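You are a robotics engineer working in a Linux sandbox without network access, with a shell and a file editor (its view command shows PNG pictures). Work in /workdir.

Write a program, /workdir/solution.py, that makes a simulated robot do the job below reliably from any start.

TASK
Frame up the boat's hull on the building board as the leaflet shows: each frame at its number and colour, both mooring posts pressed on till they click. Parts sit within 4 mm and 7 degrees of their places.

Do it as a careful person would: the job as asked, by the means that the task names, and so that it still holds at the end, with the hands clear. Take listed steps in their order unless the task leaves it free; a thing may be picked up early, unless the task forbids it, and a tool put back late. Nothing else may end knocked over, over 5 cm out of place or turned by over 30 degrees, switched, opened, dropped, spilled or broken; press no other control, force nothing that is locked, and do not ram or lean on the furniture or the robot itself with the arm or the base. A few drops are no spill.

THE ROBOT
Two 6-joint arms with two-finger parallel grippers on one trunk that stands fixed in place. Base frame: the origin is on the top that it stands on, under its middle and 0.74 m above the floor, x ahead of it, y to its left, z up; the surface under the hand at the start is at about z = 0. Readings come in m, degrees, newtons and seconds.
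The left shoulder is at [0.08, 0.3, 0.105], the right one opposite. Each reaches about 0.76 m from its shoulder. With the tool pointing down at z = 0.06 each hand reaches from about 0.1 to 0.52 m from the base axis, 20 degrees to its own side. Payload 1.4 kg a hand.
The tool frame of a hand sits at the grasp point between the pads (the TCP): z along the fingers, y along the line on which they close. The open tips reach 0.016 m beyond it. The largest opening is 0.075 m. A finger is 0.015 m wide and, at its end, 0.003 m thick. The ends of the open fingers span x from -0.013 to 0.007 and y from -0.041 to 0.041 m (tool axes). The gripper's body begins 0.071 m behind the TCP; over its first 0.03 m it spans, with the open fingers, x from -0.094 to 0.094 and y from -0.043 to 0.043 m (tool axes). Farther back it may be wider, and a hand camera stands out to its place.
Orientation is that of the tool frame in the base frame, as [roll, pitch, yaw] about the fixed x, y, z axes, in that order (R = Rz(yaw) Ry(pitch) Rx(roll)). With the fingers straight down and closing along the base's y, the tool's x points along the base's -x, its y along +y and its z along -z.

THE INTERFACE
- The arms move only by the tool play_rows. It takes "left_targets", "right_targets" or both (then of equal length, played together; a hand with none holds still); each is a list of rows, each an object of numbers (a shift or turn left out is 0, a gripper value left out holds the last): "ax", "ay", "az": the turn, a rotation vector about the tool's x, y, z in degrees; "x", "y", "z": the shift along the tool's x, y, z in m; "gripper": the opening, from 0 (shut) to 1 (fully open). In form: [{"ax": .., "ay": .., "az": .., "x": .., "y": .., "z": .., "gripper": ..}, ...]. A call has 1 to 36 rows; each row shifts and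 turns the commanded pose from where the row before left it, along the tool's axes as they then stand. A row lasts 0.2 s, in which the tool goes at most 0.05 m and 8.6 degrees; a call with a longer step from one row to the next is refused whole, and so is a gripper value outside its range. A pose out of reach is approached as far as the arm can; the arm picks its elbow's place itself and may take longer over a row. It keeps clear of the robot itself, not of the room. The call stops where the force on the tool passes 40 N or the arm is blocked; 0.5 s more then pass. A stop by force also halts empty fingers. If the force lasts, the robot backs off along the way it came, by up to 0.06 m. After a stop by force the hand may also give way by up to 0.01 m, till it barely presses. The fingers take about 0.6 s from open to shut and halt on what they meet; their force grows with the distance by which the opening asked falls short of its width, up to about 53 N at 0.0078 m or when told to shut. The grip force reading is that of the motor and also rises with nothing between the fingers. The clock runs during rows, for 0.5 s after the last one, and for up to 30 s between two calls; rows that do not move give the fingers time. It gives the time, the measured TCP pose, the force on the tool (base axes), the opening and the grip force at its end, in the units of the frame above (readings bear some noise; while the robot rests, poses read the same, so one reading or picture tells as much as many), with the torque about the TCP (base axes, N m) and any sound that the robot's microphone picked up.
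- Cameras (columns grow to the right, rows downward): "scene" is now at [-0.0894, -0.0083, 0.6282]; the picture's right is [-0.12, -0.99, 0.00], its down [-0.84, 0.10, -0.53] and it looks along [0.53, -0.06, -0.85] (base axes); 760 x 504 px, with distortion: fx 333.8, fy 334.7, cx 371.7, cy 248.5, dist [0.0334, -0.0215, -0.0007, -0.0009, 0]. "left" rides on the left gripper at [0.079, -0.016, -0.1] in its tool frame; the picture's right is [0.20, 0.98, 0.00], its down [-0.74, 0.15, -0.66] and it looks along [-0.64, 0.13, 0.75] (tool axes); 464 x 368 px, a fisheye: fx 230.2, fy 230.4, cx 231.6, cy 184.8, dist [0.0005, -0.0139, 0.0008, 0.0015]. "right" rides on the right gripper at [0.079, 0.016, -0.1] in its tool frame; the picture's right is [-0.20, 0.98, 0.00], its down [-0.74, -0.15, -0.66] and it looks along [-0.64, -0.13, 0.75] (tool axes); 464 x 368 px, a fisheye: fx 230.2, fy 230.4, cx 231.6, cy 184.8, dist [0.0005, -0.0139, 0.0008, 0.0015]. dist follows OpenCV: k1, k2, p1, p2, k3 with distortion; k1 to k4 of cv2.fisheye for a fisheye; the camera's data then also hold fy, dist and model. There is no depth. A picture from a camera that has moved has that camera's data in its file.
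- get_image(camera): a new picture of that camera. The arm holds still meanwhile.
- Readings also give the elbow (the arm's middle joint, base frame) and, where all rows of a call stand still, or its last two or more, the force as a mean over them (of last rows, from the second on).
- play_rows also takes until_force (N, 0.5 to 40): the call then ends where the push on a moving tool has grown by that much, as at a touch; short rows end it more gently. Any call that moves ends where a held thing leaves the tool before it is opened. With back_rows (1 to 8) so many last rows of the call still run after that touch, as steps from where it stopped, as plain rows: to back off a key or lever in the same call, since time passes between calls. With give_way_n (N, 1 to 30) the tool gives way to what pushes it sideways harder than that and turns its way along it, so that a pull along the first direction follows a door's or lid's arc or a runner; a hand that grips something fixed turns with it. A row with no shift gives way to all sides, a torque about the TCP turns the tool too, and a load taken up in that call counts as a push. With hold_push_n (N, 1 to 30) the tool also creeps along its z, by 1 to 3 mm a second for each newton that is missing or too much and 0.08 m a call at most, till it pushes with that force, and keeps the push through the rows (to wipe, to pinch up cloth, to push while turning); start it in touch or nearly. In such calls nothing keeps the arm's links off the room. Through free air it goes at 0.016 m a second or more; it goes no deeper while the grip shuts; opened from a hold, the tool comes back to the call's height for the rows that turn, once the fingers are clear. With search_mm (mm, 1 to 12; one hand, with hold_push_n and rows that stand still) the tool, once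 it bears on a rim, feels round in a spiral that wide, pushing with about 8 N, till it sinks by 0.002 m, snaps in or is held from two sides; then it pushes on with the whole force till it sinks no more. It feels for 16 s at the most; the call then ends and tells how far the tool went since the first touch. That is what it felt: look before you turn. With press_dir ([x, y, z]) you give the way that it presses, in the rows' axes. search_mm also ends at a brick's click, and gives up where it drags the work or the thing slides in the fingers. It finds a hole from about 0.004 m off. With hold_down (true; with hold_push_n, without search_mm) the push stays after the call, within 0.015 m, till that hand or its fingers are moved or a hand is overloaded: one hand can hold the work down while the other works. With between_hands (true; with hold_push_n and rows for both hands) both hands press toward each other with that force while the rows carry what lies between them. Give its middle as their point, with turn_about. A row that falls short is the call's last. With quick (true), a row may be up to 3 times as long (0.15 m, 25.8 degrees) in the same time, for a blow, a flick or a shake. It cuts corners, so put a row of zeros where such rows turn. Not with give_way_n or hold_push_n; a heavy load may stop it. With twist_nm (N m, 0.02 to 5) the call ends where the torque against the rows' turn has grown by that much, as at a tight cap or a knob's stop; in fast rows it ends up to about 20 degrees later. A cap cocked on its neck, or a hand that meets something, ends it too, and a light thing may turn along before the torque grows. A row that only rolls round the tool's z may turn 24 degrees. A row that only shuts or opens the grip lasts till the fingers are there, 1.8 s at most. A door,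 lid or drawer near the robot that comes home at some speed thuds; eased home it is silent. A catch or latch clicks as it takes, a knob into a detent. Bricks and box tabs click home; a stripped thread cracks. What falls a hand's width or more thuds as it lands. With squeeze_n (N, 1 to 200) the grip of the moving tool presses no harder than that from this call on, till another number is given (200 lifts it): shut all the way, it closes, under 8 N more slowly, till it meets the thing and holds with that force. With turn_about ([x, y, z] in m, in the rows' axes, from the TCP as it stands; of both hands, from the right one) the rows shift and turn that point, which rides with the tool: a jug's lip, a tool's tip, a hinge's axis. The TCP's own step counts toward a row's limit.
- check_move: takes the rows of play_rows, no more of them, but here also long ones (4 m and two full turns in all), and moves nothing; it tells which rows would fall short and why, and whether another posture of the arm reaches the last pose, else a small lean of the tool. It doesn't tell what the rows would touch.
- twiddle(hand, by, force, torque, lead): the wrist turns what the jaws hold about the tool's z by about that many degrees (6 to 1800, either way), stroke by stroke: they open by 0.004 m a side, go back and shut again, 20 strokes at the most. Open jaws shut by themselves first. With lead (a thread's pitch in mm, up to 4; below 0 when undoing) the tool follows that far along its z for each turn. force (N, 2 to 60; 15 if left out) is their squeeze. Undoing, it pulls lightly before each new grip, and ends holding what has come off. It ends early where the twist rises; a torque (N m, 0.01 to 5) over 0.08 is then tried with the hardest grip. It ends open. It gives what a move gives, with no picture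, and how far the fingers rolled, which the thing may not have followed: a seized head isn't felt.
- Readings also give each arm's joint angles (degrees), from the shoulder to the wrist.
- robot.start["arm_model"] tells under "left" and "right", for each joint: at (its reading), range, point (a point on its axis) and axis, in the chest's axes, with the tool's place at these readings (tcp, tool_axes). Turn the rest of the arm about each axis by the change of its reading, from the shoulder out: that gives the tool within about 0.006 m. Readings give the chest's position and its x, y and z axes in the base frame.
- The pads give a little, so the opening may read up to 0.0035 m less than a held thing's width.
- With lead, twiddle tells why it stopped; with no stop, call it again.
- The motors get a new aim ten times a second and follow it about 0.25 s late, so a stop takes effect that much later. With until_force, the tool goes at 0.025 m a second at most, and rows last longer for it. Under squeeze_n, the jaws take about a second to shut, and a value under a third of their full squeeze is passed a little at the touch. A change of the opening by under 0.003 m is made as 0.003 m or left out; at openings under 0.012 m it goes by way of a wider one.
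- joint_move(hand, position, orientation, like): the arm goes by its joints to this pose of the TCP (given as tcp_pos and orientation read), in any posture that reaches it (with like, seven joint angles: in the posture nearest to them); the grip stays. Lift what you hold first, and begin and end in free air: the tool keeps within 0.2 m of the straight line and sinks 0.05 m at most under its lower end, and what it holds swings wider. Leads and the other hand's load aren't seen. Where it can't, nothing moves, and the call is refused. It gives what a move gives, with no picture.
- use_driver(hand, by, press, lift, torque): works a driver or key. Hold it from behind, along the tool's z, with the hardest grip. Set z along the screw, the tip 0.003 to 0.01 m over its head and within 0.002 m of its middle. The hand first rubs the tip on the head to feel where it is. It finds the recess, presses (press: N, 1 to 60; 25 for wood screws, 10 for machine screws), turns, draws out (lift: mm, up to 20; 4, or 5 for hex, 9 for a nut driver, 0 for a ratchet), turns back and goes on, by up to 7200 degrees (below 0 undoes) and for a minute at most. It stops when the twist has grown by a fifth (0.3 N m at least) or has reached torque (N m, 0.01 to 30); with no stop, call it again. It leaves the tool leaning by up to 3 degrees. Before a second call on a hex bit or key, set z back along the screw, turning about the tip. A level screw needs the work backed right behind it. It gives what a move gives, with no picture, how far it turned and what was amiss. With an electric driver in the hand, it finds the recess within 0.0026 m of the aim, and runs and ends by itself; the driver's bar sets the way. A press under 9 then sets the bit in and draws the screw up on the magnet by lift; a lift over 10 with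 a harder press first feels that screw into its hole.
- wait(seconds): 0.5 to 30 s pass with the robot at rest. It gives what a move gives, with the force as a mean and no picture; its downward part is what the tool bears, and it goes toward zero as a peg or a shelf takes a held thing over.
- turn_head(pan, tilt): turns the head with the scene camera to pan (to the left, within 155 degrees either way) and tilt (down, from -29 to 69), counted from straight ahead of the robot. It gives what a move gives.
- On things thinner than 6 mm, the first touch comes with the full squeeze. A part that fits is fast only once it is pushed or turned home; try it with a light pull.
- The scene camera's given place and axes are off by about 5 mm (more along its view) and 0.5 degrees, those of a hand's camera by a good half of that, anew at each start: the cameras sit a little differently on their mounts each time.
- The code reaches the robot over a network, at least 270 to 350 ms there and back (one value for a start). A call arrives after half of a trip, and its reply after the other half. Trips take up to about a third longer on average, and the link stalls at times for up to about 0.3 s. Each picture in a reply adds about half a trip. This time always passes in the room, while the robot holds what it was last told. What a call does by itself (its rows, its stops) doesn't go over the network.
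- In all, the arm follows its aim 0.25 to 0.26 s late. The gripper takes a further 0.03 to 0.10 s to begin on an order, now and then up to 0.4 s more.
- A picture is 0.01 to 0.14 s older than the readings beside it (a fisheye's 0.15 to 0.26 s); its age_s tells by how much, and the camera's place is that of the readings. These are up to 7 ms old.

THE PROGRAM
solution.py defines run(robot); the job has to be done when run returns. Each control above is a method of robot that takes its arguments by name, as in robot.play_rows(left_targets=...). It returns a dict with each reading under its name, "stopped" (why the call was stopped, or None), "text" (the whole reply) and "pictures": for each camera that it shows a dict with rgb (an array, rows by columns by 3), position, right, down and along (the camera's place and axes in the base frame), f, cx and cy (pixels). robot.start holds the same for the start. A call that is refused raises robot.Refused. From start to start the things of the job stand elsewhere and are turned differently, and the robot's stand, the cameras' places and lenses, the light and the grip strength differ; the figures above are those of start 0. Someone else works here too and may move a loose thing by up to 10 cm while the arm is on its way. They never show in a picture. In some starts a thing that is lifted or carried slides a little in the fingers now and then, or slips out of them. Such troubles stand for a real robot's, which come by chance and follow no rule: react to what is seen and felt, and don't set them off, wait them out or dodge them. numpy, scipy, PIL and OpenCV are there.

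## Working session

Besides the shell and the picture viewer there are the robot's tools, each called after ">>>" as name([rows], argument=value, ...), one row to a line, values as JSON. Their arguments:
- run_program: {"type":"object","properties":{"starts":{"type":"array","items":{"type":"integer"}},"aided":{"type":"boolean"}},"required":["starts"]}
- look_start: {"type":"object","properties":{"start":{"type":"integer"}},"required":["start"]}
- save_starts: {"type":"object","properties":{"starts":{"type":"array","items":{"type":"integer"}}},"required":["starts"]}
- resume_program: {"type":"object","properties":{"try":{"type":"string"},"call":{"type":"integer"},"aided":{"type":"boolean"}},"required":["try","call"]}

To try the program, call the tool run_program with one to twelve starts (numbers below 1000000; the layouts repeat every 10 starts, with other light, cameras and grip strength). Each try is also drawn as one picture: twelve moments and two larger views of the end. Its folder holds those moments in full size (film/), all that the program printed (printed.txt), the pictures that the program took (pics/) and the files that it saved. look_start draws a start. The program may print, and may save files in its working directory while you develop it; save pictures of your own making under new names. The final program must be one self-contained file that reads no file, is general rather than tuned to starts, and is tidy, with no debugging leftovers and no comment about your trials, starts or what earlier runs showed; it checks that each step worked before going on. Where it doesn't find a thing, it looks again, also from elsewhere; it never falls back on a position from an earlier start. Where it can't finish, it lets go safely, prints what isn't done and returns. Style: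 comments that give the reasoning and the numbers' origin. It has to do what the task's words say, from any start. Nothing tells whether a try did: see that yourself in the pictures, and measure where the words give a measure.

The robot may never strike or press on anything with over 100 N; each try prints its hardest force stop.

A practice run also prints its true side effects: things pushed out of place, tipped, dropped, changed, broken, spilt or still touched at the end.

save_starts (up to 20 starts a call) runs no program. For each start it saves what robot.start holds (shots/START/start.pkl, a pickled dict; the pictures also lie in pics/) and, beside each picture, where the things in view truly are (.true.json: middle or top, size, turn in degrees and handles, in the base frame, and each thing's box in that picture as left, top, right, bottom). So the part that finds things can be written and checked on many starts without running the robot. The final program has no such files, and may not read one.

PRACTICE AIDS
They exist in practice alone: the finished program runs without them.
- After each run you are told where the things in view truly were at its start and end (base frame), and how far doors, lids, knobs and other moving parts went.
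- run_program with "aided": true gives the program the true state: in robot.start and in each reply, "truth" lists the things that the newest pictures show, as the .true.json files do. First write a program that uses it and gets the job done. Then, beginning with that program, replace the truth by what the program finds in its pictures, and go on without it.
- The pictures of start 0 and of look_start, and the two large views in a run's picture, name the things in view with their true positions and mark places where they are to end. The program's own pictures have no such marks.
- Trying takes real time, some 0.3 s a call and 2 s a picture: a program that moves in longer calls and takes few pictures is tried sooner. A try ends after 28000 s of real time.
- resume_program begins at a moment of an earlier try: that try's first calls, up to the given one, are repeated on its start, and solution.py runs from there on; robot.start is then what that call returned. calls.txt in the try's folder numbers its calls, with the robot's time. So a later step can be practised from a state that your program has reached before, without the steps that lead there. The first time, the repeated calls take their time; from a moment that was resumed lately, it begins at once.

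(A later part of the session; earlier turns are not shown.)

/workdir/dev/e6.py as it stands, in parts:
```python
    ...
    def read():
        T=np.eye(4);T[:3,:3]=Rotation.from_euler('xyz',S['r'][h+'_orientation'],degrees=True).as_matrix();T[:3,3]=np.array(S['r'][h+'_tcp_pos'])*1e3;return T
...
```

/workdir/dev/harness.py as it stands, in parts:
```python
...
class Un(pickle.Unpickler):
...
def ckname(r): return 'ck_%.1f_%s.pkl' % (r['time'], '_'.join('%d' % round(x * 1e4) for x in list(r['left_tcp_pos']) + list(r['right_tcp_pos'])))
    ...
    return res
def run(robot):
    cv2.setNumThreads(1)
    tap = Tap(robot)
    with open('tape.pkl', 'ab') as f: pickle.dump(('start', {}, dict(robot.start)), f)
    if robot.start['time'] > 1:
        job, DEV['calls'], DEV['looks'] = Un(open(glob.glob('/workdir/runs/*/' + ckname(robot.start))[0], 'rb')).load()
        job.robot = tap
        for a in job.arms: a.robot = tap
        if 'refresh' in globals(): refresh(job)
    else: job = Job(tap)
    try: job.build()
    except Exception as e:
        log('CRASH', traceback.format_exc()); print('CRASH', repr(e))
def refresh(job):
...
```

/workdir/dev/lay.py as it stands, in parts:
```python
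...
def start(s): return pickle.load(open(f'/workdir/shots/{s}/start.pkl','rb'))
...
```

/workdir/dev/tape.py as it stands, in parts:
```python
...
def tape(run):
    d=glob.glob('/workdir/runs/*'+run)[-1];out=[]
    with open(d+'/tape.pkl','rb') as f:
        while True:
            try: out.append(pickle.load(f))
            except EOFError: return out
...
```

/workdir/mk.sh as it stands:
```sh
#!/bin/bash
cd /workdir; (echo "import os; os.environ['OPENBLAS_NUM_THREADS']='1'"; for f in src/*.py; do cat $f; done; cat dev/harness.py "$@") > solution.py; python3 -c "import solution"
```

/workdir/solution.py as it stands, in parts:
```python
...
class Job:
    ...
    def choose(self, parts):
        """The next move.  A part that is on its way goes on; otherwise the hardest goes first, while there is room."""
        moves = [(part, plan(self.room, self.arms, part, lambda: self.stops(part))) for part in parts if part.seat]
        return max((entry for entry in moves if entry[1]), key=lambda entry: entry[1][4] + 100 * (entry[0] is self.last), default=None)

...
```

```bash
cd /workdir && cat src/g_arm.py src/h_plan.py; ls runs runs/02*; ls runs/020_start14/ck*
```

```text
# ---------------------------------------------------------------- the arms
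# A finger's thickness and far edge at five levels of the tool's z, measured in the
# hand cameras' pictures.  Its near face lies at x = 7.
FINGER = np.array([(16, 2.5, -4.2), (0, 4.3, -20.8), (-16, 7.3, -33.8), (-34, 14.2, -49), (-50, 19.9, -60)])
FULL_OPENING = 75.0
STIFFNESS = np.array([200, 150, 170, 80, 20, 10.0])  # N m / rad, from the joints' give under a push
PARKED = np.array([115, 0, 75, 95, 0, 0.0])       # folded, beside and behind the work
OUT_OF_SIGHT = np.array([135, 28, 42, 97, 0, 0.0])  # hides none of the table from the scene camera


def finger_shell(sign):
    """The two faces of a finger that a hand camera sees; their edges tell where the camera sits."""
    front = [(0, 16)] + [(sign * thick, z) for z, thick, _ in FINGER] + [(0, -50)]
    inner = [(6.8, 16)] + [(far, z) for z, _, far in FINGER] + [(6.8, -50)]
    return Shape([Solid(front, 0, 6.8, 7, "hand"), Solid(inner, 1, -0.1, 0.1, "hand")])


def finger_bulk(sign):
    """A little more than all that a finger and its slide can hide."""
    solids = [box((-94, 9), (-sign * 40, sign * 26), (-90, -47), "hand")]
    levels = np.linspace(16, -50, 9)
    thick, far = (np.interp(-levels, -FINGER[:, 0], FINGER[:, k]) for k in (1, 2))
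    for k in range(8):
        outline = [(7.3, levels[k] + 0.3), (far[k] - 0.5, levels[k] + 0.3), (far[k + 1] - 0.5, levels[k + 1]), (7.3, levels[k + 1])]
        solids.append(Solid(outline, 1, *sorted((-sign * 0.3, sign * thick[k + 1])), "hand"))
    return Shape(solids)


def hand_balls(sign, opening):
    """Balls (x, y, z, radius) in the tool's frame that stand for the hand in checks for room."""
    balls = []
    for z in (14.7, 10, 5, 0, -8, -16, -25, -34, -43):
        thick, far = (np.interp(-z, -FINGER[:, 0], FINGER[:, k]) for k in (1, 2))
        radius, splay = thick / 2, (16 - z) * 0.04
        balls += [(x, side * (opening / 2 + radius + splay), z, radius) for side in (1, -1)
                  for x in np.linspace(far + radius, 7 - radius, 2 if z > 3 else 3)]
    balls += [(x, y, -72, 16) for x in (-80, -55, -30, -6) for y in (-29, 0, 29)]
    balls += [(-44, 0, z, 34) for z in (-105, -140, -175)]
    return np.array(balls + [(20, -5 * sign, -114, 15), (50, -10 * sign, -108, 16), (85, -17 * sign, -107, 23)])


def camera_pose(picture):
    axes = Rotation.from_matrix(np.array([picture["right"], picture["down"], picture["along"]]).T)
    return pose(*np.array(picture["position"]) * 1000, *axes.as_rotvec(degrees=True))


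class Arm:
    """An arm's readings and command, and what the pictures have taught about its errors.

    The readings are off by a few degrees in the joints.  Those offsets, and the foot's place
    relative to the board, are learnt by a Kalman filter; `fix` is what is left over at one place."""

    def __init__(self, robot, side):
        self.robot, self.side, self.sign = robot, side, 1 if side == "left" else -1
        self.foot = pose(60, 300 * self.sign)
        self.error, self.error_doubt = np.zeros(9), np.diag(np.square([1.5, 1, 1, 2.5, 1.5, 3.5, 6, 6, 1.5]))
        self.fix, self.fresh, self.held = np.eye(4), True, None
        self.lag, self.sides, self.glides = np.zeros(6), np.ones(6), 0
        self.friction = np.array([0.05, 0.2, 0.3, 0.7, 0.65, 0.6])
        self.tool = Node(np.eye(4))
        self.palm = Node(np.eye(4), parent=self.tool)
        self.shells = [Node(np.eye(4), None, self.tool, finger_shell(sign)) for sign in (1, -1)]
        self.fingers = [Node(np.eye(4), None, self.tool, finger_bulk(sign)) for sign in (1, -1)]
        self.note(robot.start)
        self.aim = self.joints
        self.mount = inv(self.foot @ links(self.joints)[-1]) @ camera_pose(robot.start["pictures"][side])
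        self.camera = Node(self.mount, [2, 2, 3.4, 0.3, 0.3, 0.3], self.tool)

    def note(self, reply):
        self.reply = reply
        turned = Rotation.from_euler("xyz", reply[self.side + "_orientation"], degrees=True)
        reading = pose(*np.array(reply[self.side + "_tcp_pos"]) * 1000, *turned.as_rotvec(degrees=True))
        self.joints = solve(inv(self.foot) @ reading)
        self.tool.local = self.true_pose(self.joints) @ self.fix
        self.opening = reply[self.side + "_width"] * 1000
        for shell, finger, sign in zip(self.shells, self.fingers, (1, -1)):
            # The fingers splay by 2.5 degrees, so that their tips meet first.
            shell.local = finger.local = pose(0, sign * (self.opening / 2 - 0.2), 16, sign * 2.5) @ pose(z=-16)

    def true_pose(self, joints, error=None):
        error = self.error if error is None else error
        return shifted(self.foot, error[6:]) @ links(joints + error[:6])[-1]

    def joints_for(self, tools):
        return solve(inv(shifted(self.foot, self.error[6:])) @ tools @ inv(self.fix)) - self.error[:6]

    def picture(self):
        """A view from the hand camera, with the tool expected where the readings put it."""
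        picture = self.robot.get_image(camera=self.side)["pictures"][self.side]
        self.joints = solve(inv(self.foot) @ camera_pose(picture) @ inv(self.mount))
        slopes = self.slopes()
        # Play in the gears: about 0.25 degrees in the wrist, less in the large joints.
        play = np.diag(np.square([0.12, 0.12, 0.12, 0.3, 0.3, 0.3, 0.6, 0.6, 0.6]))
        doubt = slopes @ (play + self.error_doubt * self.fresh) @ slopes.T
        self.tool.expect(self.true_pose(self.joints) @ self.fix, doubt)
        return View(picture, self.camera)

    def slopes(self):
        back = inv(self.true_pose(self.joints))
        return np.stack([step_of(back @ self.true_pose(self.joints, self.error + nudge)) * 100
                         for nudge in np.eye(9) * 0.01], 1)

    def learn(self, result):
        """Take over the tool pose that a fit found."""
        if self.fresh:
            gain = self.error_doubt @ self.slopes().T @ np.linalg.inv(self.tool.doubt)
            self.error = self.error + gain @ step_of(inv(self.tool.prior) @ self.tool.local)
            self.error_doubt = self.error_doubt - gain @ (self.tool.doubt - result.spread(self.tool)) @ gain.T
            self.error_doubt += np.diag(np.square([0.05] * 6 + [0.3] * 3))  # they change with posture
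        self.fix, self.fresh = inv(self.true_pose(self.joints)) @ self.tool.local, False

    def balls(self, joints, opening, load=None):
        """Centres (in the room) and radii of the hand's and the links' balls, for a stack of joints."""
        frames = [shifted(self.foot, self.error[6:]) @ frame for frame in links(joints + self.error[:6])]
        hand = hand_balls(self.sign, opening)
        if load is not None:
            hand = np.vstack([hand, np.insert(load, 3, 2, 1)])
        centres = [np.einsum("nij,kj->nki", frames[4][:, :3, :3], hand[:, :3]) + frames[4][:, None, :3, 3]]
        for one, other, count in ((3, 2, 2), (2, 1, 5), (1, 0, 5)):
            share = np.arange(count)[:, None] / count
            centres.append(frames[one][:, None, :3, 3] * (1 - share) + frames[other][:, None, :3, 3] * share)
        return np.concatenate(centres, 1), np.concatenate([hand[:, 3], np.full(12, 40.0)])

    def play(self, aims, opening=None, **options):
        """Take the command through these joints, one in each row; False if the call was stopped."""
        rows = [dict(zip(("x", "y", "z", "ax", "ay", "az"), map(float, step * [1e-3, 1e-3, 1e-3, 1, 1, 1])))
                for step in self.steps([self.aim, *aims])]
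        if opening is not None:
            rows[0]["gripper"] = float(np.clip(opening / FULL_OPENING, 0, 1))
        self.aim = aims[-1]
        for first in range(0, len(rows), 36):
            self.note(self.robot.play_rows(**{self.side + "_targets": rows[first:first + 36]}, **options))
            if self.reply["stopped"] or "out of reach" in self.reply["text"]:
                self.aim = self.joints  # the robot then counts on from where it is
                return False
        return True

    @staticmethod
    def steps(joints):
        tools = links(np.array(joints))[-1]
        return [step_of(inv(one) @ other) for one, other in zip(tools, tools[1:])]

    def paced(self, path, pace, rest=0):
        """Aims along a path of joints, at most `pace` mm apart, and `rest` more at its end."""
        corners = np.array([self.aim, *path])
        fine = np.vstack([np.linspace(one, other, 8, endpoint=False) for one, other in zip(corners, corners[1:])]
                         + [corners[-1:]])
        effort = [max(norm(step[:3]) / pace, norm(step[3:]) / min(pace / 2, 7.5)) for step in self.steps(fine)]
        effort = np.cumsum([0] + effort) + np.arange(len(fine)) * 1e-9
        marks = np.linspace(0, effort[-1], int(np.ceil(effort[-1])) + 1)[1:]
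        return [*np.stack([np.interp(marks, effort, joint) for joint in fine.T], 1)] + [corners[-1]] * rest

    def aim_for(self, tools):
        return self.joints_for(tools) + self.lag

    def line(self, goal, pace, rest=0):
        """Aims along the straight line to a true pose."""
        start = self.true_pose(self.aim - self.lag) @ self.fix
        step = step_of(inv(start) @ goal)
        shares = np.linspace(0, 1, 2 + int(norm(step[:3]) / 15))[1:]
        return self.paced(self.aim_for(np.array([start @ pose(*step * share) for share in shares])), pace, rest)

    def glide(self, goal):
        """Come down to a true pose so that it can be hit again.

        The joints stick, so small corrections do nothing or too much.  Each joint is
        therefore backed off past its friction and eased in from the side that the way
        on down keeps it on.  It then trails its aim by much the same `lag` every time."""
        joints = self.joints_for(goal)
        back = self.joints_for(pose(z=10) @ goal) - joints
        if not self.glides:
            self.sides = np.where(back < -0.01, -1, 1)
            self.lag = -self.sides * self.friction
        back = self.sides * np.maximum(np.abs(back), [0, 1, 1, 2.4, 2.6, 2.6])
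        x, y = links(np.array([joints, joints + back]))[-1][:, :2, 3].T
        back[0] = -np.diff(np.arctan2(y, x))[0] / DEG  # the pan hardly sticks; it undoes the swing
        aim = joints + self.lag
        if not self.play(self.paced([aim + back], 12, 2) + [aim + back * share for share in (0.7, 0.45, 0.25, 0.1, 0, 0)]):
            return False
        self.glides += 1
        log("       lag", self.sides * (self.joints - aim), step_of(links(self.joints)[-1])[:3] - step_of(links(joints)[-1])[:3])
        self.lag = self.lag + (aim - self.joints - self.lag) * (0.85 if self.glides == 1 else 0.6)
        self.friction += (-self.sides * self.lag - self.friction) * 0.15
        return True

    def shift(self, offsets, **options):
        """Take the command, as it stands, through these offsets along the room's axes."""
        start = self.true_pose(self.aim) @ self.fix
        return self.play(list(self.joints_for(np.array([shifted(start, offset) for offset in offsets]))), **options)

    def springs(self, point):
        """For a force at a point of the load: the change of aim for each newton, and the give in mm."""
        local = apply(inv(self.true_pose(self.joints)), point)
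        lever = np.array([apply(self.true_pose(self.joints + nudge), local) - point for nudge in np.eye(6) * 0.01]) * 100
        change = lever / STIFFNESS[:, None] / 1000 / DEG ** 2
        return change, lever.T @ change

    def grip(self, opening):
        self.play([self.aim] * 2, opening)


class Room:
    """All that the arms must keep clear of."""

    def __init__(self):
        self.bodies, self.gaps = [], None

    def set_clutter(self, masks):
        self.gaps = [cv2.distanceTransform((~mask).astype(np.uint8), cv2.DIST_L2, 5) * CELL - CELL / 2 for mask in masks]

    def distance(self, points, limits, without=()):
        """How far the points are from everything, as far as their limits."""
        x, y, z = points.T
        result = np.minimum(limits, np.hypot(x, y) - 45)  # the camera's mast
        if self.gaps:
            def gap(kind, ahead):
                cells = np.rint((np.stack([ahead, y]) - CELLS[0, 0, :2, None]) / CELL).astype(int)
                return self.gaps[kind][cells[0].clip(0, len(CELLS) - 1), cells[1].clip(0, CELLS.shape[1] - 1)]

            # The low things on the table are at most 50 mm high; the cards lean back by about 30 degrees.
            result = np.minimum(result, np.hypot(gap(0, x), (z - 50).clip(0)))
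            result = np.minimum(result, np.hypot(gap(1, x - 0.5 * z), (z - 260).clip(0)))
        for body in self.bodies:
            if body not in without:
                result = body.shape.distance(apply(inv(body.world()), points), result)
        return result

    def clearance(self, arm, joints, opening, load=None, without=(), floor=0.0, enough=30.0):
        """The least gap between the arm and anything else, for each of a stack of joints."""
        centres, radii = arm.balls(joints, opening, load)
        limits = np.minimum(radii + enough, centres[..., 2] - floor)
        limits[:, -12:] = radii[-12:] + enough
        for y in (300, -300):  # the other arm's foot, and the hand against its own
            column = np.linalg.norm(centres - np.clip(centres, [60, y, 0], [60, y, 130 if y * arm.sign > 0 else 400]), axis=-1)
            count = len(radii) - (5 if y * arm.sign > 0 else 0)
            limits[:, :count] = np.minimum(limits, column - 70)[:, :count]
        upper_arm = np.linalg.norm(centres[:, :-12, None] - centres[:, None, -5:], axis=-1).min(-1) - 50
        limits[:, :-12] = np.minimum(limits[:, :-12], upper_arm)
        gaps = self.distance(centres.reshape(-1, 3), limits.ravel(), without).reshape(limits.shape)
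        return (gaps - radii).min(1)
# ---------------------------------------------------------------- parts and grips

PITCHES = np.arange(-15.0, 61.0, 5.0)


def pinches(places, headings, level, width, up=np.eye(4), pitches=PITCHES):
    """Ways to hold a part from above, as (tool pose in the part's frame, width, price).

    A place is (x, y, the height that no finger may pass, price), and the pads are to meet
    the part at height `level`.  All of it counts in the frame `up` of the part."""
    rows = []
    for (x, y, floor, price), heading, pitch in itertools.product(places, headings, pitches):
        rise = 5.6 * abs(np.sin(pitch * DEG))  # half the tip's width
        ahead = max(level - floor - rise, 0) * np.tan(pitch * DEG) * 0.6
        tip = up @ pose(x, y, floor + rise, az=heading) @ pose(ahead) @ pointing(0, pitch)
        rows.append((tip @ pose(-1.4, 0, -16), width, price + (max(pitch - 25, -pitch, 0) / 15) ** 2))
    return rows


class Grips:
    def __init__(self, rows):
        self.poses, self.widths, self.prices = map(np.array, zip(*rows))


class Gate:
    """A height above its seat at which a part can catch, at one of its `ends`, on its way down.

    It is to pass so far `aside` in x and y; the `play` in x and y is 0 where that way does not matter."""

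    def __init__(self, height, play, aside=(0, 0), ends=(0,)):
        self.height, self.play, self.ends = height, np.array(play, float), np.array(ends)
        self.place = np.append(aside, height).astype(float)

    def level(self, error):
        """The height of the part's highest end."""
        return error[2] + (-self.ends * error[4] * DEG).max()


class Seat:
    """A place for a part, in the frame of what bears it (None for the table).

    The part is clear of its neighbours `rise` above the place, and goes in with this `tilt` about y."""

    def __init__(self, bearer, local, rise, gates=(), tilt=0.0):
        self.bearer, self.local, self.rise, self.gates, self.tilt = bearer, local, rise, gates, tilt

    def world(self):
        return self.local if self.bearer is None else self.bearer.world() @ self.local


class Part(Node):
    """A loose part; it looks the same after a turn by `period` (1 for a round one)."""

    def __init__(self, name, shape, grips, paint, period, home):
        super().__init__(np.eye(4), on_table(1, 1), None, shape)
        self.name, self.grips, self.paint, self.period, self.home = name, grips, paint, period, home
        self.ways = np.array([pose(az=yaw) for yaw in range(0, 360, max(period, 30))])
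        self.seat, self.done = None, False

    def rest_in(self, seat, doubt):
        self.seat, self.parent = seat, seat.bearer
        self.expect(seat.local, doubt)

    def error(self, seat):
        """The step from the seat to where the part is, the nearest way round."""
        step = min((step_of(inv(seat.world()) @ self.world() @ way) for way in self.ways), key=lambda step: abs(step[5]))
        return step * [1, 1, 1, 1, 1, self.period > 1]


def make_parts(board):
    """The parts in the leaflet's order, each with its home."""
    # The keel passes the blocks well clear of the stern stop, then slides back to it and dips its bow behind the bow stop.
    home = Seat(board, pose(z=BOARD_TOP), 50, [Gate(22, (0, 1.2), (12, 0), (-165, 160)), Gate(9, (1.5, 0), (-1.5, 0), (180,))], 0.6)
    grips = Grips(pinches([(x, 0, 16, (x / 50) ** 2) for x in range(-120, 121, 40)], (0, 180), 28, 6))
    keel = Part("keel", keel_shape(), grips, "ply", 360, home)
    parts = [keel]
    grips = Grips(pinches([(0, y, 38, (y / 10) ** 2) for y in (-14, -7, 0, 7, 14)], (90, 270), 48, 4))
    for k, x in enumerate(STATIONS):
        home = Seat(keel, pose(x, 0, 6), 70, [Gate(34, (1.2, 2.5)), Gate(14, (0, 1.1))])
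        parts.append(Part(f"frame {k + 1}", frame_shape(k), grips, "ply", 180, home))
    for name, paint, x, side in (("servo bed", "navy", -40, 26), ("motor bed", "copper", 0, 32), ("ballast saddle", "lead", 40, 24)):
        places = [(x, 0, side - depth, (x / 5) ** 2 + price) for x in (-3, 0, 3, 6) for depth, price in ((12, 0), (8.5, 2))]
        grips = Grips(pinches(places, (0,), side - 5, 36) + pinches(places, (0,), side - 5, 36, pose(az=180)))
        # A bed goes in between the frames on the robot's side of the keel, since the arms barely reach that high over it.
        home = Seat(keel, pose(x, 0, 30), 48, [Gate(36, (1.2, 0), (0, -13)), Gate(10, (0, 1))])
        parts.append(Part(name, bed_shape(paint), grips, paint, 180, home))
    grips = Grips(pinches([(x, 0, -2, (x / 70) ** 2) for x in (-120, -80, 80, 120)], (0, 180), 5, 8))
    for name, y in (("far stringer", NOTCH_Y), ("near stringer", -NOTCH_Y)):
        home = Seat(keel, pose(0, y, 56), 25, [Gate(10, (0.9, 0.9), ends=(-137, 137))])
        parts.append(Part(name, stringer_shape(), grips, "cedar", 180, home))
    for name, end in (("afterdeck", -1), ("foredeck", 1)):
        places = [(-end * 44.8, 0, 5.5, 0)]
        grips = Grips(pinches(places, (0, 180), 11, 26) + pinches(places, (90, 270), 11, 27.6))
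        home = Seat(keel, pose(end * PEG_X, 0, SHEER), 30, [Gate(15, (2, 0.8)), Gate(4, (0.7, 0.7))])
        parts.append(Part(name, deck_shape(end), grips, "deck", 360, home))
    grips = Grips(pinches([(0, 0, 5, 0)], range(0, 360, 30), 13, 16.8))
    for name, end in (("stern post", -1), ("bow post", 1)):
        parts.append(Part(name, post_shape(), grips, "brass", 1, Seat(keel, pose(end * PEG_X, 0, 70), 25, [Gate(11, (0.8, 0.8))])))
    return parts


OPEN_GAP, RELEASE_GAP = 5.0, 2.5  # between each finger and the part, before taking it and after letting go
LOOK_HEIGHT = 40.0


def strain(room, arm, part, places, seat, gap, chosen=None):
    """For each of the part's poses and each grip, the price of the hand's lack of room there.

    8 mm of room are plenty; near a joint's limit, a degree counts as a millimetre."""
    tools = places[:, None] @ part.grips.poses
    passes = [gate.place + 8 * UP for gate in seat.gates] or [20 * UP]
    offsets = [0 * UP, 10 * UP, *passes, np.append(passes[0][:2], max(seat.rise, LOOK_HEIGHT))]
    joints = np.stack([arm.joints_for(pose(*seat.world()[:3, :3] @ offset) @ tools) for offset in offsets])
    ease = np.minimum(leeway(joints).min(0) - 2, 8.0)
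    stretched = ((36 - joints[:-1, ..., 2].min(0)).clip(0) / 5) ** 2  # a nearly straight elbow is hard to steer
    if chosen is not None:
        ease[:, ~chosen] = 0
    for width in set(part.grips.widths):
        some = (ease > 0) & (part.grips.widths == width)
        if some.any():
            gaps = room.clearance(arm, joints[:, some].reshape(-1, 6), width + 2 * gap, without=[part], floor=-2, enough=8)
            ease[some] = np.minimum(ease[some], gaps.reshape(len(offsets), -1).min(0))
    return np.where(ease > 0, (8 - ease) ** 2 / 8 + 3 / (ease + 0.2).clip(0.2) + stretched, np.inf)


def plan(room, arms, part, stops):
    """The arm, grip, seat and way round for the part's next move.

    That is its home where one grip serves both ends, else one of the `stops()` on the way."""
    def puts(seat, chosen):
        return [strain(room, arm, part, seat.world() @ part.ways, seat, RELEASE_GAP, mask) for arm, mask in zip(arms, chosen)]

    def best(starts, ends):
        prices = np.array([start + end + part.grips.prices for start, end in zip(starts, ends)])
        return prices.min(), *np.unravel_index(prices.argmin(), prices.shape)

    takes = [strain(room, arm, part, part.world()[None], part.seat, OPEN_GAP) for arm in arms]
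    homes = puts(part.home, [None, None])
    moves = [(*best(takes, homes), part.home)]
    if moves[0][0] > STOP_PRICE + 4:
        for stop in stops():
            there = [strain(room, arm, part, stop.world()[None], stop, OPEN_GAP, np.isfinite(home).any(0))
                     for arm, home in zip(arms, homes)]
            onward = best(there, homes)[0]
            if np.isfinite(onward):
                price, *move = best(takes, puts(stop, [np.isfinite(take[0]) for take in takes]))
                moves.append((price + onward + STOP_PRICE, *move, stop))
    price, arm, way, grip, seat = min(moves, key=lambda move: move[0])
    return (arms[arm], grip, seat, part.ways[way], price) if np.isfinite(price) else None


STOP_PRICE = 7.0


def route(room, arm, goal, opening):
    """Joints from here to the goal, with the shoulder raising the hand over what lies between."""
    load = None
    if arm.held:
        load = apply(inv(arm.tool.world()) @ arm.held.world(), arm.held.shape.points[::12])
    ways = np.linspace(arm.aim, goal, 3 + int(np.abs(goal - arm.aim).max() / 6))
    lifts = np.arange(0, 64, 3.0)
    grid = ways[:, None] - lifts[:, None] * np.eye(6)[1]
    # Nothing that may have been overlooked on the table is higher than 70 mm.
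    gaps = room.clearance(arm, grid.reshape(-1, 6), opening, load, [arm.held], floor=70).reshape(len(ways), -1)
    wanted = np.minimum(gaps.max(1, keepdims=True) - 1, 25)
    needed = lifts[(gaps >= wanted).argmax(1)]
    needed = np.max([np.roll(np.pad(needed, 1, "edge"), shift)[1:-1] for shift in (-1, 0, 1)], 0)
    needed = np.minimum(np.maximum.accumulate(needed), np.maximum.accumulate(needed[::-1])[::-1])
    return [*(ways - needed[:, None] * np.eye(6)[1]), goal]
runs:
002_start8
003_start4
004_start4
005_start14
006_start14
007_start14
008_start14
008_start23
009_start14
010_start14
010_start23
011_start0
011_start1
011_start2
011_start3
011_start4
011_start5
011_start6
011_start7
011_start8
011_start9
012_start14
013_start14
014_start14
015_start12
015_start14
016_start12
016_start14
017_start12
017_start14
018_start12
018_start14
019_start12
019_start14
020_start12
020_start14
020_start16
020_start21
021_start14

runs/020_start12:
L
calls.txt
ck_117.2_4931_22_928_-506_-5375_1910.pkl
ck_169.7_-514_5366_1932_4967_-68_1323.pkl
ck_222.7_4975_986_1055_-510_-5380_1915.pkl
ck_262.6_4845_1409_1078_-509_-5380_1916.pkl
ck_313.7_-532_5363_1933_4694_747_1362.pkl
ck_355.1_-531_5363_1934_4869_344_1349.pkl
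ck_420.8_-531_5363_1934_4859_-1364_1241.pkl
ck_475.0_4832_-211_1127_-516_-5377_1923.pkl
ck_539.6_-537_5378_1942_4851_-500_1281.pkl
ck_580.5_-536_5378_1942_4851_-910_1271.pkl
ck_607.5_-535_5378_1942_2950_58_666.pkl
ck_64.7_-529_5385_1934_4641_53_992.pkl
film
film.png
log.txt
pics
printed.txt
solution.py
tape.pkl

runs/020_start14:
L
calls.txt
ck_196.0_-527_5398_1918_4873_16_754.pkl
ck_236.5_-527_5398_1918_4878_-582_1227.pkl
ck_289.0_4861_1038_998_-518_-5371_1943.pkl
ck_425.7_4814_1417_1039_-517_-5370_1942.pkl
ck_503.3_-529_5409_1946_4846_-1379_1165.pkl
ck_544.3_-529_5408_1946_4976_638_1274.pkl
ck_61.5_-528_5400_1920_4693_-38_922.pkl
ck_620.0_4829_-177_1083_-565_-5365_1955.pkl
ck_668.6_-513_5398_1944_5035_-553_1220.pkl
ck_723.8_4944_236_1097_-546_-5387_1970.pkl
ck_784.6_-522_5387_1956_4867_-969_1175.pkl
ck_817.4_-522_5387_1957_3012_-63_651.pkl
ck_880.0_4936_489_1144_-543_-5383_1988.pkl
film
film.png
log.txt
pics
printed.txt
solution.py
tape.pkl

runs/020_start16:
L
calls.txt
ck_121.7_-505_5372_1927_4399_-379_843.pkl
ck_180.8_4390_866_1133_-505_-5363_1906.pkl
ck_64.7_-507_5377_1923_4165_-525_938.pkl
film
film.png
log.txt
pics
printed.txt
solution.py
tape.pkl

runs/020_start21:
L
calls.txt
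ck_114.9_4980_45_762_-507_-5369_1903.pkl
ck_167.5_-525_5373_1939_4858_197_1264.pkl
ck_232.2_4944_1014_1049_-514_-5400_1917.pkl
ck_296.6_-509_5345_1914_4929_-1044_1215.pkl
ck_341.1_-509_5345_1913_4822_583_1147.pkl
ck_394.9_4821_1454_961_-541_-5375_1922.pkl
ck_447.9_-499_5358_1935_4908_-1403_1149.pkl
ck_509.1_-498_5356_1935_4841_144_1148.pkl
ck_563.3_-497_5355_1935_4923_-229_1187.pkl
ck_611.7_-497_5354_1935_4824_-620_1162.pkl
ck_64.0_-491_5362_1923_4654_-78_896.pkl
ck_655.6_-497_5354_1935_4811_-1014_1163.pkl
ck_713.5_-498_5355_1937_4937_-89_1214.pkl
ck_784.4_-497_5355_1937_4970_-420_1233.pkl
film
film.png
log.txt
pics
printed.txt
solution.py
tape.pkl

runs/021_start14:
calls.txt
film
film.png
printed.txt
solution.py
tape.pkl
runs/020_start14/ck_196.0_-527_5398_1918_4873_16_754.pkl
runs/020_start14/ck_236.5_-527_5398_1918_4878_-582_1227.pkl
runs/020_start14/ck_289.0_4861_1038_998_-518_-5371_1943.pkl
runs/020_start14/ck_425.7_4814_1417_1039_-517_-5370_1942.pkl
runs/020_start14/ck_503.3_-529_5409_1946_4846_-1379_1165.pkl
runs/020_start14/ck_544.3_-529_5408_1946_4976_638_1274.pkl
runs/020_start14/ck_61.5_-528_5400_1920_4693_-38_922.pkl
runs/020_start14/ck_620.0_4829_-177_1083_-565_-5365_1955.pkl
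runs/020_start14/ck_668.6_-513_5398_1944_5035_-553_1220.pkl
runs/020_start14/ck_723.8_4944_236_1097_-546_-5387_1970.pkl
runs/020_start14/ck_784.6_-522_5387_1956_4867_-969_1175.pkl
runs/020_start14/ck_817.4_-522_5387_1957_3012_-63_651.pkl
runs/020_start14/ck_880.0_4936_489_1144_-543_-5383_1988.pkl
```

```bash
cd /workdir && for r in 020_start14 020_start12 020_start21; do echo $r; grep -h "CHECKPOINT\|PLAN\|RESULT\|MISHAP\|CRASH" runs/$r/log.txt | cut -c1-150 | tail -14; done; cat runs/021_start14/printed.txt | tail; tail -3 runs/021_start14/calls.txt; python3 - <<'E'
import pickle
f=open('/workdir/runs/021_start14/tape.pkl','rb')
n,k,r=pickle.load(f)
print({k:v for k,v in r.items() if k not in('pictures','truth','text')})
E
```

```text
020_start14
722 #412 L167 RESULT frame 4 [0.16 0.03 0.06 -0.19 -0.20 -0.66]
722 #413 L167 CHECKPOINT call 413 cpu 48.54
722 #413 L167 PLAN frame 7 right home 25.00 [-0.0 6.1 46.4] 1.22
783 #445 L179 RESULT frame 7 [0.09 -0.63 -0.05 -0.24 0.27 -0.30]
783 #446 L179 CHECKPOINT call 446 cpu 51.35
783 #446 L179 PLAN servo bed right stop 0.00 [1.4 0.0 20.0] 20.41
816 #463 L185 RESULT servo bed [-1.0 -0.5 -0.0 0.0 -0.0 -1.0]
816 #464 L185 CHECKPOINT call 464 cpu 52.60
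816 #464 L185 PLAN servo bed left home 35.00 [4.1 -0.0 22.9] 9.68
878 #497 L198 RESULT servo bed [0.1 -0.4 -1.5 -0.9 0.0 0.2]
878 #498 L198 CHECKPOINT call 498 cpu 55.38
878 #498 L198 PLAN motor bed right home 35.00 [-1.9 -0.0 22.9] 6.45
963 #546 L219 MISHAP the motor bed is not where it was seen
963 #546 L219 CRASH Traceback (most recent call last):
020_start12
473 #233 L83 RESULT frame 5 [0.00 -0.37 0.18 0.08 -0.31 -0.31]
473 #234 L83 CHECKPOINT call 234 cpu 35.07
473 #234 L83 PLAN frame 6 right home 25.00 [-0.0 6.1 46.4] 1.22
538 #267 L95 RESULT frame 6 [0.22 0.79 -0.48 0.31 0.31 -0.42]
538 #268 L95 CHECKPOINT call 268 cpu 38.27
538 #268 L95 PLAN frame 7 right home 20.00 [0.0 -6.0 46.0] 1.22
579 #289 L102 RESULT frame 7 [-0.26 -0.16 -0.21 -0.00 0.26 0.04]
579 #290 L102 CHECKPOINT call 290 cpu 40.22
579 #290 L102 PLAN servo bed right stop 0.00 [-1.4 0.0 20.0] 16.48
606 #303 L106 RESULT servo bed [0.09 -0.51 -0.00 0.00 -0.00 0.56]
606 #304 L106 CHECKPOINT call 304 cpu 40.97
606 #304 L106 PLAN servo bed left home 35.00 [-1.9 -0.0 22.9] 5.75
635 #316 L110 MISHAP the left arm was stopped on its way (stopped in row 1 (left hand): the held thing left the tool; the commanded pose is now the me
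635 #316 L110 CRASH Traceback (most recent call last):
020_start21
561 #286 L104 CHECKPOINT call 286 cpu 39.97
561 #286 L104 PLAN frame 6 right home 25.00 [-0.0 6.1 46.4] 1.53
610 #313 L114 RESULT frame 6 [-0.00 0.32 -0.52 0.12 0.19 -0.44]
610 #314 L114 CHECKPOINT call 314 cpu 42.68
610 #314 L114 PLAN frame 7 right home 25.00 [0.0 -6.1 46.4] 1.24
654 #337 L122 RESULT frame 7 [-0.33 -0.82 0.81 0.33 0.39 -0.42]
654 #338 L122 CHECKPOINT call 338 cpu 44.70
654 #338 L122 PLAN motor bed right home 40.00 [4.6 -0.0 23.1] 12.95
712 #369 L135 RESULT motor bed [0.0 -0.2 4.4 0.2 -0.1 -0.2]
712 #370 L135 CHECKPOINT call 370 cpu 47.12
712 #370 L135 PLAN ballast saddle right home 30.00 [0.7 -0.0 22.7] 5.26
782 #407 L151 RESULT ballast saddle [-0.0 0.6 2.4 -0.4 0.1 -0.1]
782 #408 L151 CHECKPOINT call 408 cpu 50.30
782 #408 L151 CRASH Traceback (most recent call last):
Traceback (most recent call last):
  File "solution.py", line 1555, in run
    job, DEV['calls'], DEV['looks'] = Un(open(glob.glob('/workdir/runs/*/' + ckname(robot.start))[0], 'rb')).load()
                                              ~~~~~~~~~~~~~~~~~~~~~~~~~~~~~~~~~~~~~~~~~~~~~~~~~~~^^^
IndexError: list index out of range
444 782.9 s play_rows
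445 783.2 s get_image
446 784.6 s play_rows
{'stopped': None, 'time': 784.6, 'left_tcp_pos': [-0.0521, 0.5386, 0.1957], 'left_orientation': [179.7, 10.3, -65.1], 'left_force': [0.4, 0.5, 0.0], 'left_mean force': [-0.38, 0.07, 0.34], 'left_wrist_torque': [0.02, -0.01, 0.01], 'left_width': 0.0113, 'left_gripper_force': 0.1, 'left_joint angles': [-115.0, 0.4, 0.0, 87.0, 82.3, 90.3, -0.1], 'left_elbow': [0.0508, 0.32, 0.3688], 'right_tcp_pos': [0.4866, -0.0968, 0.1178], 'right_orientation': [-178.2, 28.4, -175.9], 'right_force': [2.5, 1.1, 0.8], 'right_mean force': [1.63, 0.68, 0.65], 'right_wrist_torque': [0.03, -0.01, 0.01], 'right_width': 0.0113, 'right_gripper_force': 0.0, 'right_joint angles': [28.0, 30.5, 0.0, 69.0, 54.9, 102.8, 21.5], 'right_elbow': [0.1959, -0.2279, 0.333], "left joints allow a turn about the tool's z of": [120.0, -120.0], 'chest position': [-0.0001, 0.0001, 0.1048], 'chest axes': [[1.0, 0.0, 0.0], [0.0, 1.0, 0.0], [0.0, 0.0, 1.0]], 'head pan, tilt': [0.0, 52.0], 'arm_model': {'left': {'at': [0.28, 24.81, 0.0, 73.01, 81.74, 89.56, 0.61], 'range': [[-148.0, 173.0], [-88.0, 118.0], [0.0, 0.0], [2.0, 175.0], [-88.0, 88.0], [2.0, 178.0], [-118.0, 118.0]], 'point': [[0.06, 0.3, -0.0409], [0.08, 0.2999, 0.0], [0.08, 0.2999, 0.0], [0.1908, 0.2993, 0.2397], [0.4417, 0.2981, 0.2658], [0.4817, 0.298, 0.1921], [0.4425, 0.2979, 0.1565]], 'axis': [[0.0, 0.0, -1.0], [0.0049, 1.0, 0.0], [0.0, 0.0, 0.0], [0.0049, 1.0, 0.0], [0.0049, 1.0, 0.0], [1.0, -0.0049, 0.0076], [-0.0076, 0.0077, 0.9999]], 'slides': [False, False, False, False, False, False, False], 'tcp': [0.3995, 0.2966, 0.0251], 'tool_axes': [[-1.0, -0.0057, -0.0075], [-0.0057, 1.0, -0.0078], [0.0076, -0.0077, -0.9999]]}, 'right': {'at': [0.23, 24.87, 0.0, 72.78, 81.87, 89.53, -0.09], 'range': [[-148.0, 173.0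], [-88.0, 118.0], [0.0, 0.0], [2.0, 175.0], [-88.0, 88.0], [2.0, 178.0], [-118.0, 118.0]], 'point': [[0.06, -0.3, -0.0409], [0.08, -0.2999, 0.0], [0.08, -0.2999, 0.0], [0.191, -0.2995, 0.2395], [0.4418, -0.2985, 0.2664], [0.482, -0.2983, 0.1927], [0.4428, -0.2982, 0.1571]], 'axis': [[0.0, 0.0, 1.0], [-0.004, 1.0, 0.0], [0.0, 0.0, 0.0], [-0.004, 1.0, 0.0], [-0.004, 1.0, 0.0], [-1.0, -0.004, -0.0084], [0.0083, 0.0082, -0.9999]], 'slides': [False, False, False, False, False, False, False], 'tcp': [0.3999, -0.2974, 0.0257], 'tool_axes': [[-1.0, -0.0056, -0.0084], [-0.0057, 1.0, 0.0081], [0.0083, 0.0082, -0.9999]]}}}
```

```bash
cd /workdir && python3 - <<'E'
s=open('dev/harness.py').read()
s=s.replace("glob.glob('/workdir/runs/*/' + ckname(robot.start))[0]","nearest_ck(robot.start)")
s=s.replace("def run(robot):","""def nearest_ck(r):
    nums = lambda n: np.array([float(x) for x in os.path.basename(n)[3:-4].split('_')])
    return min(glob.glob('/workdir/runs/*/ck_*.pkl'), key=lambda n: (np.abs(nums(n) - nums(ckname(r))) * [20, 1, 1, 1, 1, 1, 1]).sum() - 1e-9 * os.path.getmtime(n))
def run(robot):""")
open('dev/harness.py','w').write(s)
E
./mk.sh && echo ok
```

```text
ok
```

>>> resume_program(try="020_start14", call=446, aided=true)

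```text
start 14: the program crashed; ended at 785 s after 0 calls; force stops 0; side effects: none; picture: runs/022_start14/film.png
truly, at the start (base frame, m): plywood keel middle [0.274, 0.208, 0.049], turned -90.0 degrees; hull frame middle [0.182, -0.176, 0.04], turned -96.0 degrees; hull frame middle [0.228, -0.181, 0.04], turned -96.0 degrees; hull frame middle [0.274, -0.186, 0.04], turned -96.0 degrees; hull frame middle [0.32, -0.191, 0.04], turned -96.0 degrees; hull frame middle [0.278, -0.333, 0.04], turned -87.0 degrees; hull frame middle [0.324, -0.331, 0.04], turned -87.0 degrees; hull frame middle [0.369, -0.329, 0.04], turned -87.0 degrees; hull frame middle [0.415, -0.326, 0.04], turned -87.0 degrees; motor bed middle [0.3, -0.508, 0.016], turned -77.0 degrees; servo bed middle [0.356, -0.45, 0.016], turned -111.0 degrees; ballast saddle middle [0.515, -0.454, 0.012], turned -84.0 degrees; deck stringer middle [0.195, 0.211, 0.023], turned -90.0 degrees; deck stringer middle [0.235, 0.205, 0.023], turned -90.0 degrees; pointed foredeck middle [0.614, -0.318, 0.008], turned -91.0 degrees; rounded afterdeck middle [0.493, 0.331, 0.008], turned -125.0 degrees
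truly, at the end (base frame, m): plywood keel middle [0.489, -0.008, 0.059], turned -90.0 degrees; hull frame middle [0.489, -0.02, 0.054], turned 0.0 degrees; hull frame middle [0.489, 0.14, 0.054], turned -1.0 degrees; hull frame middle [0.489, -0.1, 0.054], turned -180.0 degrees; hull frame middle [0.489, 0.02, 0.054], turned -1.0 degrees; hull frame middle [0.489, 0.1, 0.054], turned -1.0 degrees; hull frame middle [0.49, -0.14, 0.054], turned 0.0 degrees; hull frame middle [0.489, 0.06, 0.054], turned 1.0 degrees; hull frame middle [0.489, -0.06, 0.054], turned 3.0 degrees; motor bed middle [0.3, -0.508, 0.016], turned -77.0 degrees; ballast saddle middle [0.515, -0.454, 0.012], turned -84.0 degrees; deck stringer middle [0.196, 0.211, 0.023], turned -90.0 degrees; deck stringer middle [0.236, 0.205, 0.023], turned -90.0 degrees; pointed foredeck middle [0.614, -0.318, 0.008], turned -91.0 degrees; rounded afterdeck middle [0.493, 0.331, 0.008], turned -125.0 degrees; mooring post middle [0.509, 0.439, 0.011], turned 179.0 degrees
Traceback (most recent call last):
  File "solution.py", line 1561, in run
    if 'refresh' in globals(): refresh(job)
                               ~~~~~~~^^^^^
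  File "solution.py", line 1567, in refresh
    new = Job(job.robot)
  File "solution.py", line 1166, in __init__
    self.arms = [Arm(robot, side) for side in ("left", "right")]
                 ~~~^^^^^^^^^^^^^
  File "solution.py", line 809, in __init__
    self.mount = inv(self.foot @ links(self.joints)[-1]) @ camera_pose(robot.start["pictures"][side])
                                                                       ~~~~~~~~~~~~~~~~~~~~~~~^^^^^^
KeyError: 'left'
```

```bash
cd /workdir && python3 - <<'E'
s=open('dev/harness.py').read()
s=s.replace("    new = Job(job.robot)\n","""    class Fake: start = pickle.load(open('/workdir/shots/0/start.pkl', 'rb'))
    new = Job(Fake)
""")
open('dev/harness.py','w').write(s)
E
./mk.sh && cat > dev/dry.py <<'E'
# load a checkpoint as the harness does and plan the next move (no robot)
import sys, pickle, os; sys.path.insert(0,'/workdir'); os.chdir('/workdir/tmp')
import solution as S
job,_,_=S.Un(open(sys.argv[1],'rb')).load(); S.refresh(job)
for g in job.steps:
    todo=[p for p in g if not p.done]
    if todo:
        part,m=job.choose(todo); print(part.name,m[0].side,m[-1]); break
E
python3 dev/dry.py /workdir/runs/020_start14/ck_784.6*
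```

```text
servo bed right 14.916194992215738
```

>>> resume_program(try="020_start14", call=446, aided=true)

```text
start 14: the program ran to its end; ended at 1086 s after 170 calls; force stops 0; side effects: hf stringer2 is still touched; picture: runs/023_start14/film.png
truly, at the start (base frame, m): plywood keel middle [0.274, 0.208, 0.049], turned -90.0 degrees; hull frame middle [0.182, -0.176, 0.04], turned -96.0 degrees; hull frame middle [0.228, -0.181, 0.04], turned -96.0 degrees; hull frame middle [0.274, -0.186, 0.04], turned -96.0 degrees; hull frame middle [0.32, -0.191, 0.04], turned -96.0 degrees; hull frame middle [0.278, -0.333, 0.04], turned -87.0 degrees; hull frame middle [0.324, -0.331, 0.04], turned -87.0 degrees; hull frame middle [0.369, -0.329, 0.04], turned -87.0 degrees; hull frame middle [0.415, -0.326, 0.04], turned -87.0 degrees; motor bed middle [0.3, -0.508, 0.016], turned -77.0 degrees; servo bed middle [0.356, -0.45, 0.016], turned -111.0 degrees; ballast saddle middle [0.515, -0.454, 0.012], turned -84.0 degrees; deck stringer middle [0.195, 0.211, 0.023], turned -90.0 degrees; deck stringer middle [0.235, 0.205, 0.023], turned -90.0 degrees; pointed foredeck middle [0.614, -0.318, 0.008], turned -91.0 degrees; rounded afterdeck middle [0.493, 0.331, 0.008], turned -125.0 degrees
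truly, at the end (base frame, m): plywood keel middle [0.489, -0.008, 0.059], turned -90.0 degrees; hull frame middle [0.489, -0.02, 0.054], turned 0.0 degrees; hull frame middle [0.489, 0.141, 0.054], turned -1.0 degrees; hull frame middle [0.489, -0.1, 0.054], turned -179.0 degrees; hull frame middle [0.489, 0.02, 0.054], turned 0.0 degrees; hull frame middle [0.489, 0.101, 0.054], turned 0.0 degrees; hull frame middle [0.489, -0.14, 0.054], turned 1.0 degrees; hull frame middle [0.489, 0.061, 0.054], turned 0.0 degrees; hull frame middle [0.489, -0.059, 0.054], turned 0.0 degrees; motor bed middle [0.489, 0.001, 0.062], turned 90.0 degrees; servo bed middle [0.489, 0.041, 0.062], turned -90.0 degrees; ballast saddle middle [0.489, -0.04, 0.058], turned 90.0 degrees; deck stringer middle [0.196, 0.211, 0.023], turned -90.0 degrees; deck stringer middle [0.517, 0.0, 0.105], turned -91.0 degrees; pointed foredeck middle [0.614, -0.318, 0.008], turned -91.0 degrees; rounded afterdeck middle [0.493, 0.331, 0.008], turned -125.0 degrees
CRASH Mishap('the far stringer does not go in')
```

```bash
cd /workdir && cat lg.sh; W=170 ./lg.sh 023_start14 4 CHECKPOINT | head -150
```

```text
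#!/bin/bash
# lg.sh RUN [maxindent] [from-regex] : compact log
d=$(ls -d /workdir/runs/*$1 | tail -1); n=${2:-4}
awk -v n=$n -v f="${3:-.}" '$0~f{on=1} on&&/^[0-9]+ #/{s=$0; sub(/^[0-9]+ #[0-9]+ L[0-9]+ /,"",s); match(s,/^ */); if (RLENGTH<=n && s!~/^CHECKP/) {if (RLENGTH==0) print; else print $3 s}}' $d/log.txt | sed 's/-0\.0\b/0/g; s/\b0\.0\b/0/g; s/  */ /g' | cut -c1-${W:-170}
0 #447 L179 PLAN servo bed right stop 0 [1.4 0 20.0] 14.92
L182 over [-3.5 -0.8 2.5]
L183 over [-1.5 -0.6 0.6]
L184 over [-0.85 0.90 -0.93]
805 #457 L184 closed 35.30 off [0.49 0.89 -0.63 -0.29 0.43 0.20]
818 #464 L185 RESULT servo bed [-0.40 -0.50 -0.00 0.00 -0.00 0.38]
818 #465 L185 PLAN servo bed left home 35 [0.7 0 22.9] 7.18
L188 over [1.3 1.7 4.0]
L189 over [0.8 0.4 -1.8]
L190 over [0.75 0.26 0.85]
848 #477 L190 closed 35.30 off [-0.71 -0.79 -0.83 0.02 0.01 0.15]
L192 hover [-0.8 -1.0 4.2 0.7 0.1 -0.1]
L193 peck [-0.47 0.16 -0.47 0.67 0.16 -0.10]
L193 gate 36 [1.1 -14.1 35.1 0.8 -0.4 -0.3]
L194 STUCK [0 -13.4 35.5 0.6 -0.4 -0.3]
L195 peck [0.6 -0.2 5.9 0.9 -0.7 -0.3]
L196 peck [-0.1 -1.8 -1.0 0.6 -0.3 -0.3]
L196 gate 36 [0.6 -14.9 30.5 0.3 -0.4 -0.3]
L196 gate 10 [1.6 -2.4 9.3 0.7 -0.6 -0.2]
L197 STUCK [0.3 -1.8 9.3 1.8 -0.4 -0.3]
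L198 peck [-0.1 -2.1 3.7 1.1 -0.9 -0.3]
L199 peck [0.7 -0.7 2.7 1.3 -1.2 -0.3]
L199 gate 10 [0.6 -0.3 5.7 1.0 -1.2 -0.3]
L200 down [0.2 0.2 -2.2 1.3 -0.8 -0.4]
893 #505 L201 RESULT servo bed [0.1 0.6 -2.3 0.6 0.2 0]
893 #506 L201 PLAN ballast saddle right home 30 [-2.7 0 20.7] 8.26
L204 over [-1.4 0.6 0.1]
L205 over [1.3 -0.1 0.1]
917 #516 L205 closed 35.70 off [0.57 -0.86 -0.70 0.06 0.14 0.09]
L207 hover [1.4 -1.4 -0.9 -0.5 -0.1 0]
L208 peck [-0.13 -0.80 0.38 -0.48 -0.25 -0.05]
L208 gate 36 [-0.8 -14.2 31.1 -0.6 -0.1 -0.2]
L208 gate 10 [-0.4 -2.3 8.9 -0.5 -0.1 -0.7]
L209 STUCK [-2.0 -3.5 9.6 0.2 -0.2 -0.4]
L210 peck [-0.6 -1.8 1.0 -0.1 -1.4 -0.7]
L211 peck [-0.7 -0.2 -2.3 -0.6 -0.5 -0.7]
L212 peck [-0.60 -0.41 0.28 -0.63 -1.00 -0.77]
L212 gate 10 [-1.5 -0.3 4.7 -0.7 -0.9 -0.8]
L213 down [0.2 0.1 -2.1 -0.2 -0.6 -0.6]
960 #540 L214 RESULT ballast saddle [0.4 0.5 -2.3 0.3 -0.1 -0.2]
960 #541 L214 PLAN motor bed right home 40 [-1.9 0 29.1] 3.60
L217 over [-1.2 2.5 2.1]
L218 over [0.44 0.11 0.53]
976 #549 L218 closed 35.30 off [-0.28 -0.13 -0.74 -0.06 0.14 -0.14]
L220 hover [-0.1 -1.3 1.3 0.2 -0.1 -0.1]
L221 peck [-0.27 -0.78 -0.08 0.17 -0.47 -0.16]
L221 gate 36 [-1.3 -13.4 33.2 0.2 -0.3 -0.3]
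L222 gate 10 [0.4 -2.0 9.9 -0.1 -0.1 -0.8]
L223 STUCK [-0.9 -3.2 9.7 1.1 0.4 -0.6]
L224 peck [-0.2 -1.4 2.3 0.1 0.1 -0.8]
L225 peck [-0.6 -0.5 2.1 -0.1 0 -0.7]
L225 gate 10 [-1.0 -0.1 6.9 0 0.1 -0.7]
L226 down [-0.6 0.1 -2.2 0.6 -0.5 -0.7]
1016 #572 L227 RESULT motor bed [0 0.5 -2.5 -0.7 0.1 -0.1]
1016 #573 L227 PLAN far stringer right home 45 [81.4 0 7.2] 6.22
L229 over [-1.6 -3.0 3.0]
L230 over [1.5 -0.4 1.4]
L231 over [1.0 0.6 -1.2]
1034 #583 L231 closed 6.90 off [0.4 1.8 -1.5 0 0.2 0.3]
L233 hover [2.5 0.6 2.7 0.4 0 0.1]
L234 peck [-0.14 0.36 0.86 0.72 -0.06 0.08]
L234 gate 10 [-1.5 2.6 9.2 1.8 0.3 0]
L235 STUCK [-1.3 1.0 9.9 3.6 0.5 0.4]
L237 hover [0.75 0.96 -0.48 0.05 0.04 -0.11]
L238 peck [-0.94 -0.38 -0.68 0.02 0.00 -0.15]
L239 peck [-0.6 -2.6 0.1 -0.2 0 0.1]
L240 peck [-1.2 0.3 4.2 0.3 0 -0.2]
L241 peck [-1.2 0.6 2.0 0.3 0.1 -0.2]
L241 gate 10 [-2.8 3.4 9.4 1.3 0.6 -0.2]
L242 STUCK [-2.2 1.5 10.9 3.2 1.2 0]
L244 hover [1.9 1.1 -0.3 -0.2 0.4 -0.3]
L245 peck [-0.41 -0.12 0.28 -0.29 -0.00 -0.14]
L245 gate 10 [-1.1 2.9 8.9 0.6 0.4 -0.3]
L246 STUCK [-1.2 0.8 11.9 2.7 1.5 -0.1]
1085 #616 L247 MISHAP the far stringer does not go in
1085 #616 L247 CRASH Traceback (most recent call last):
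```

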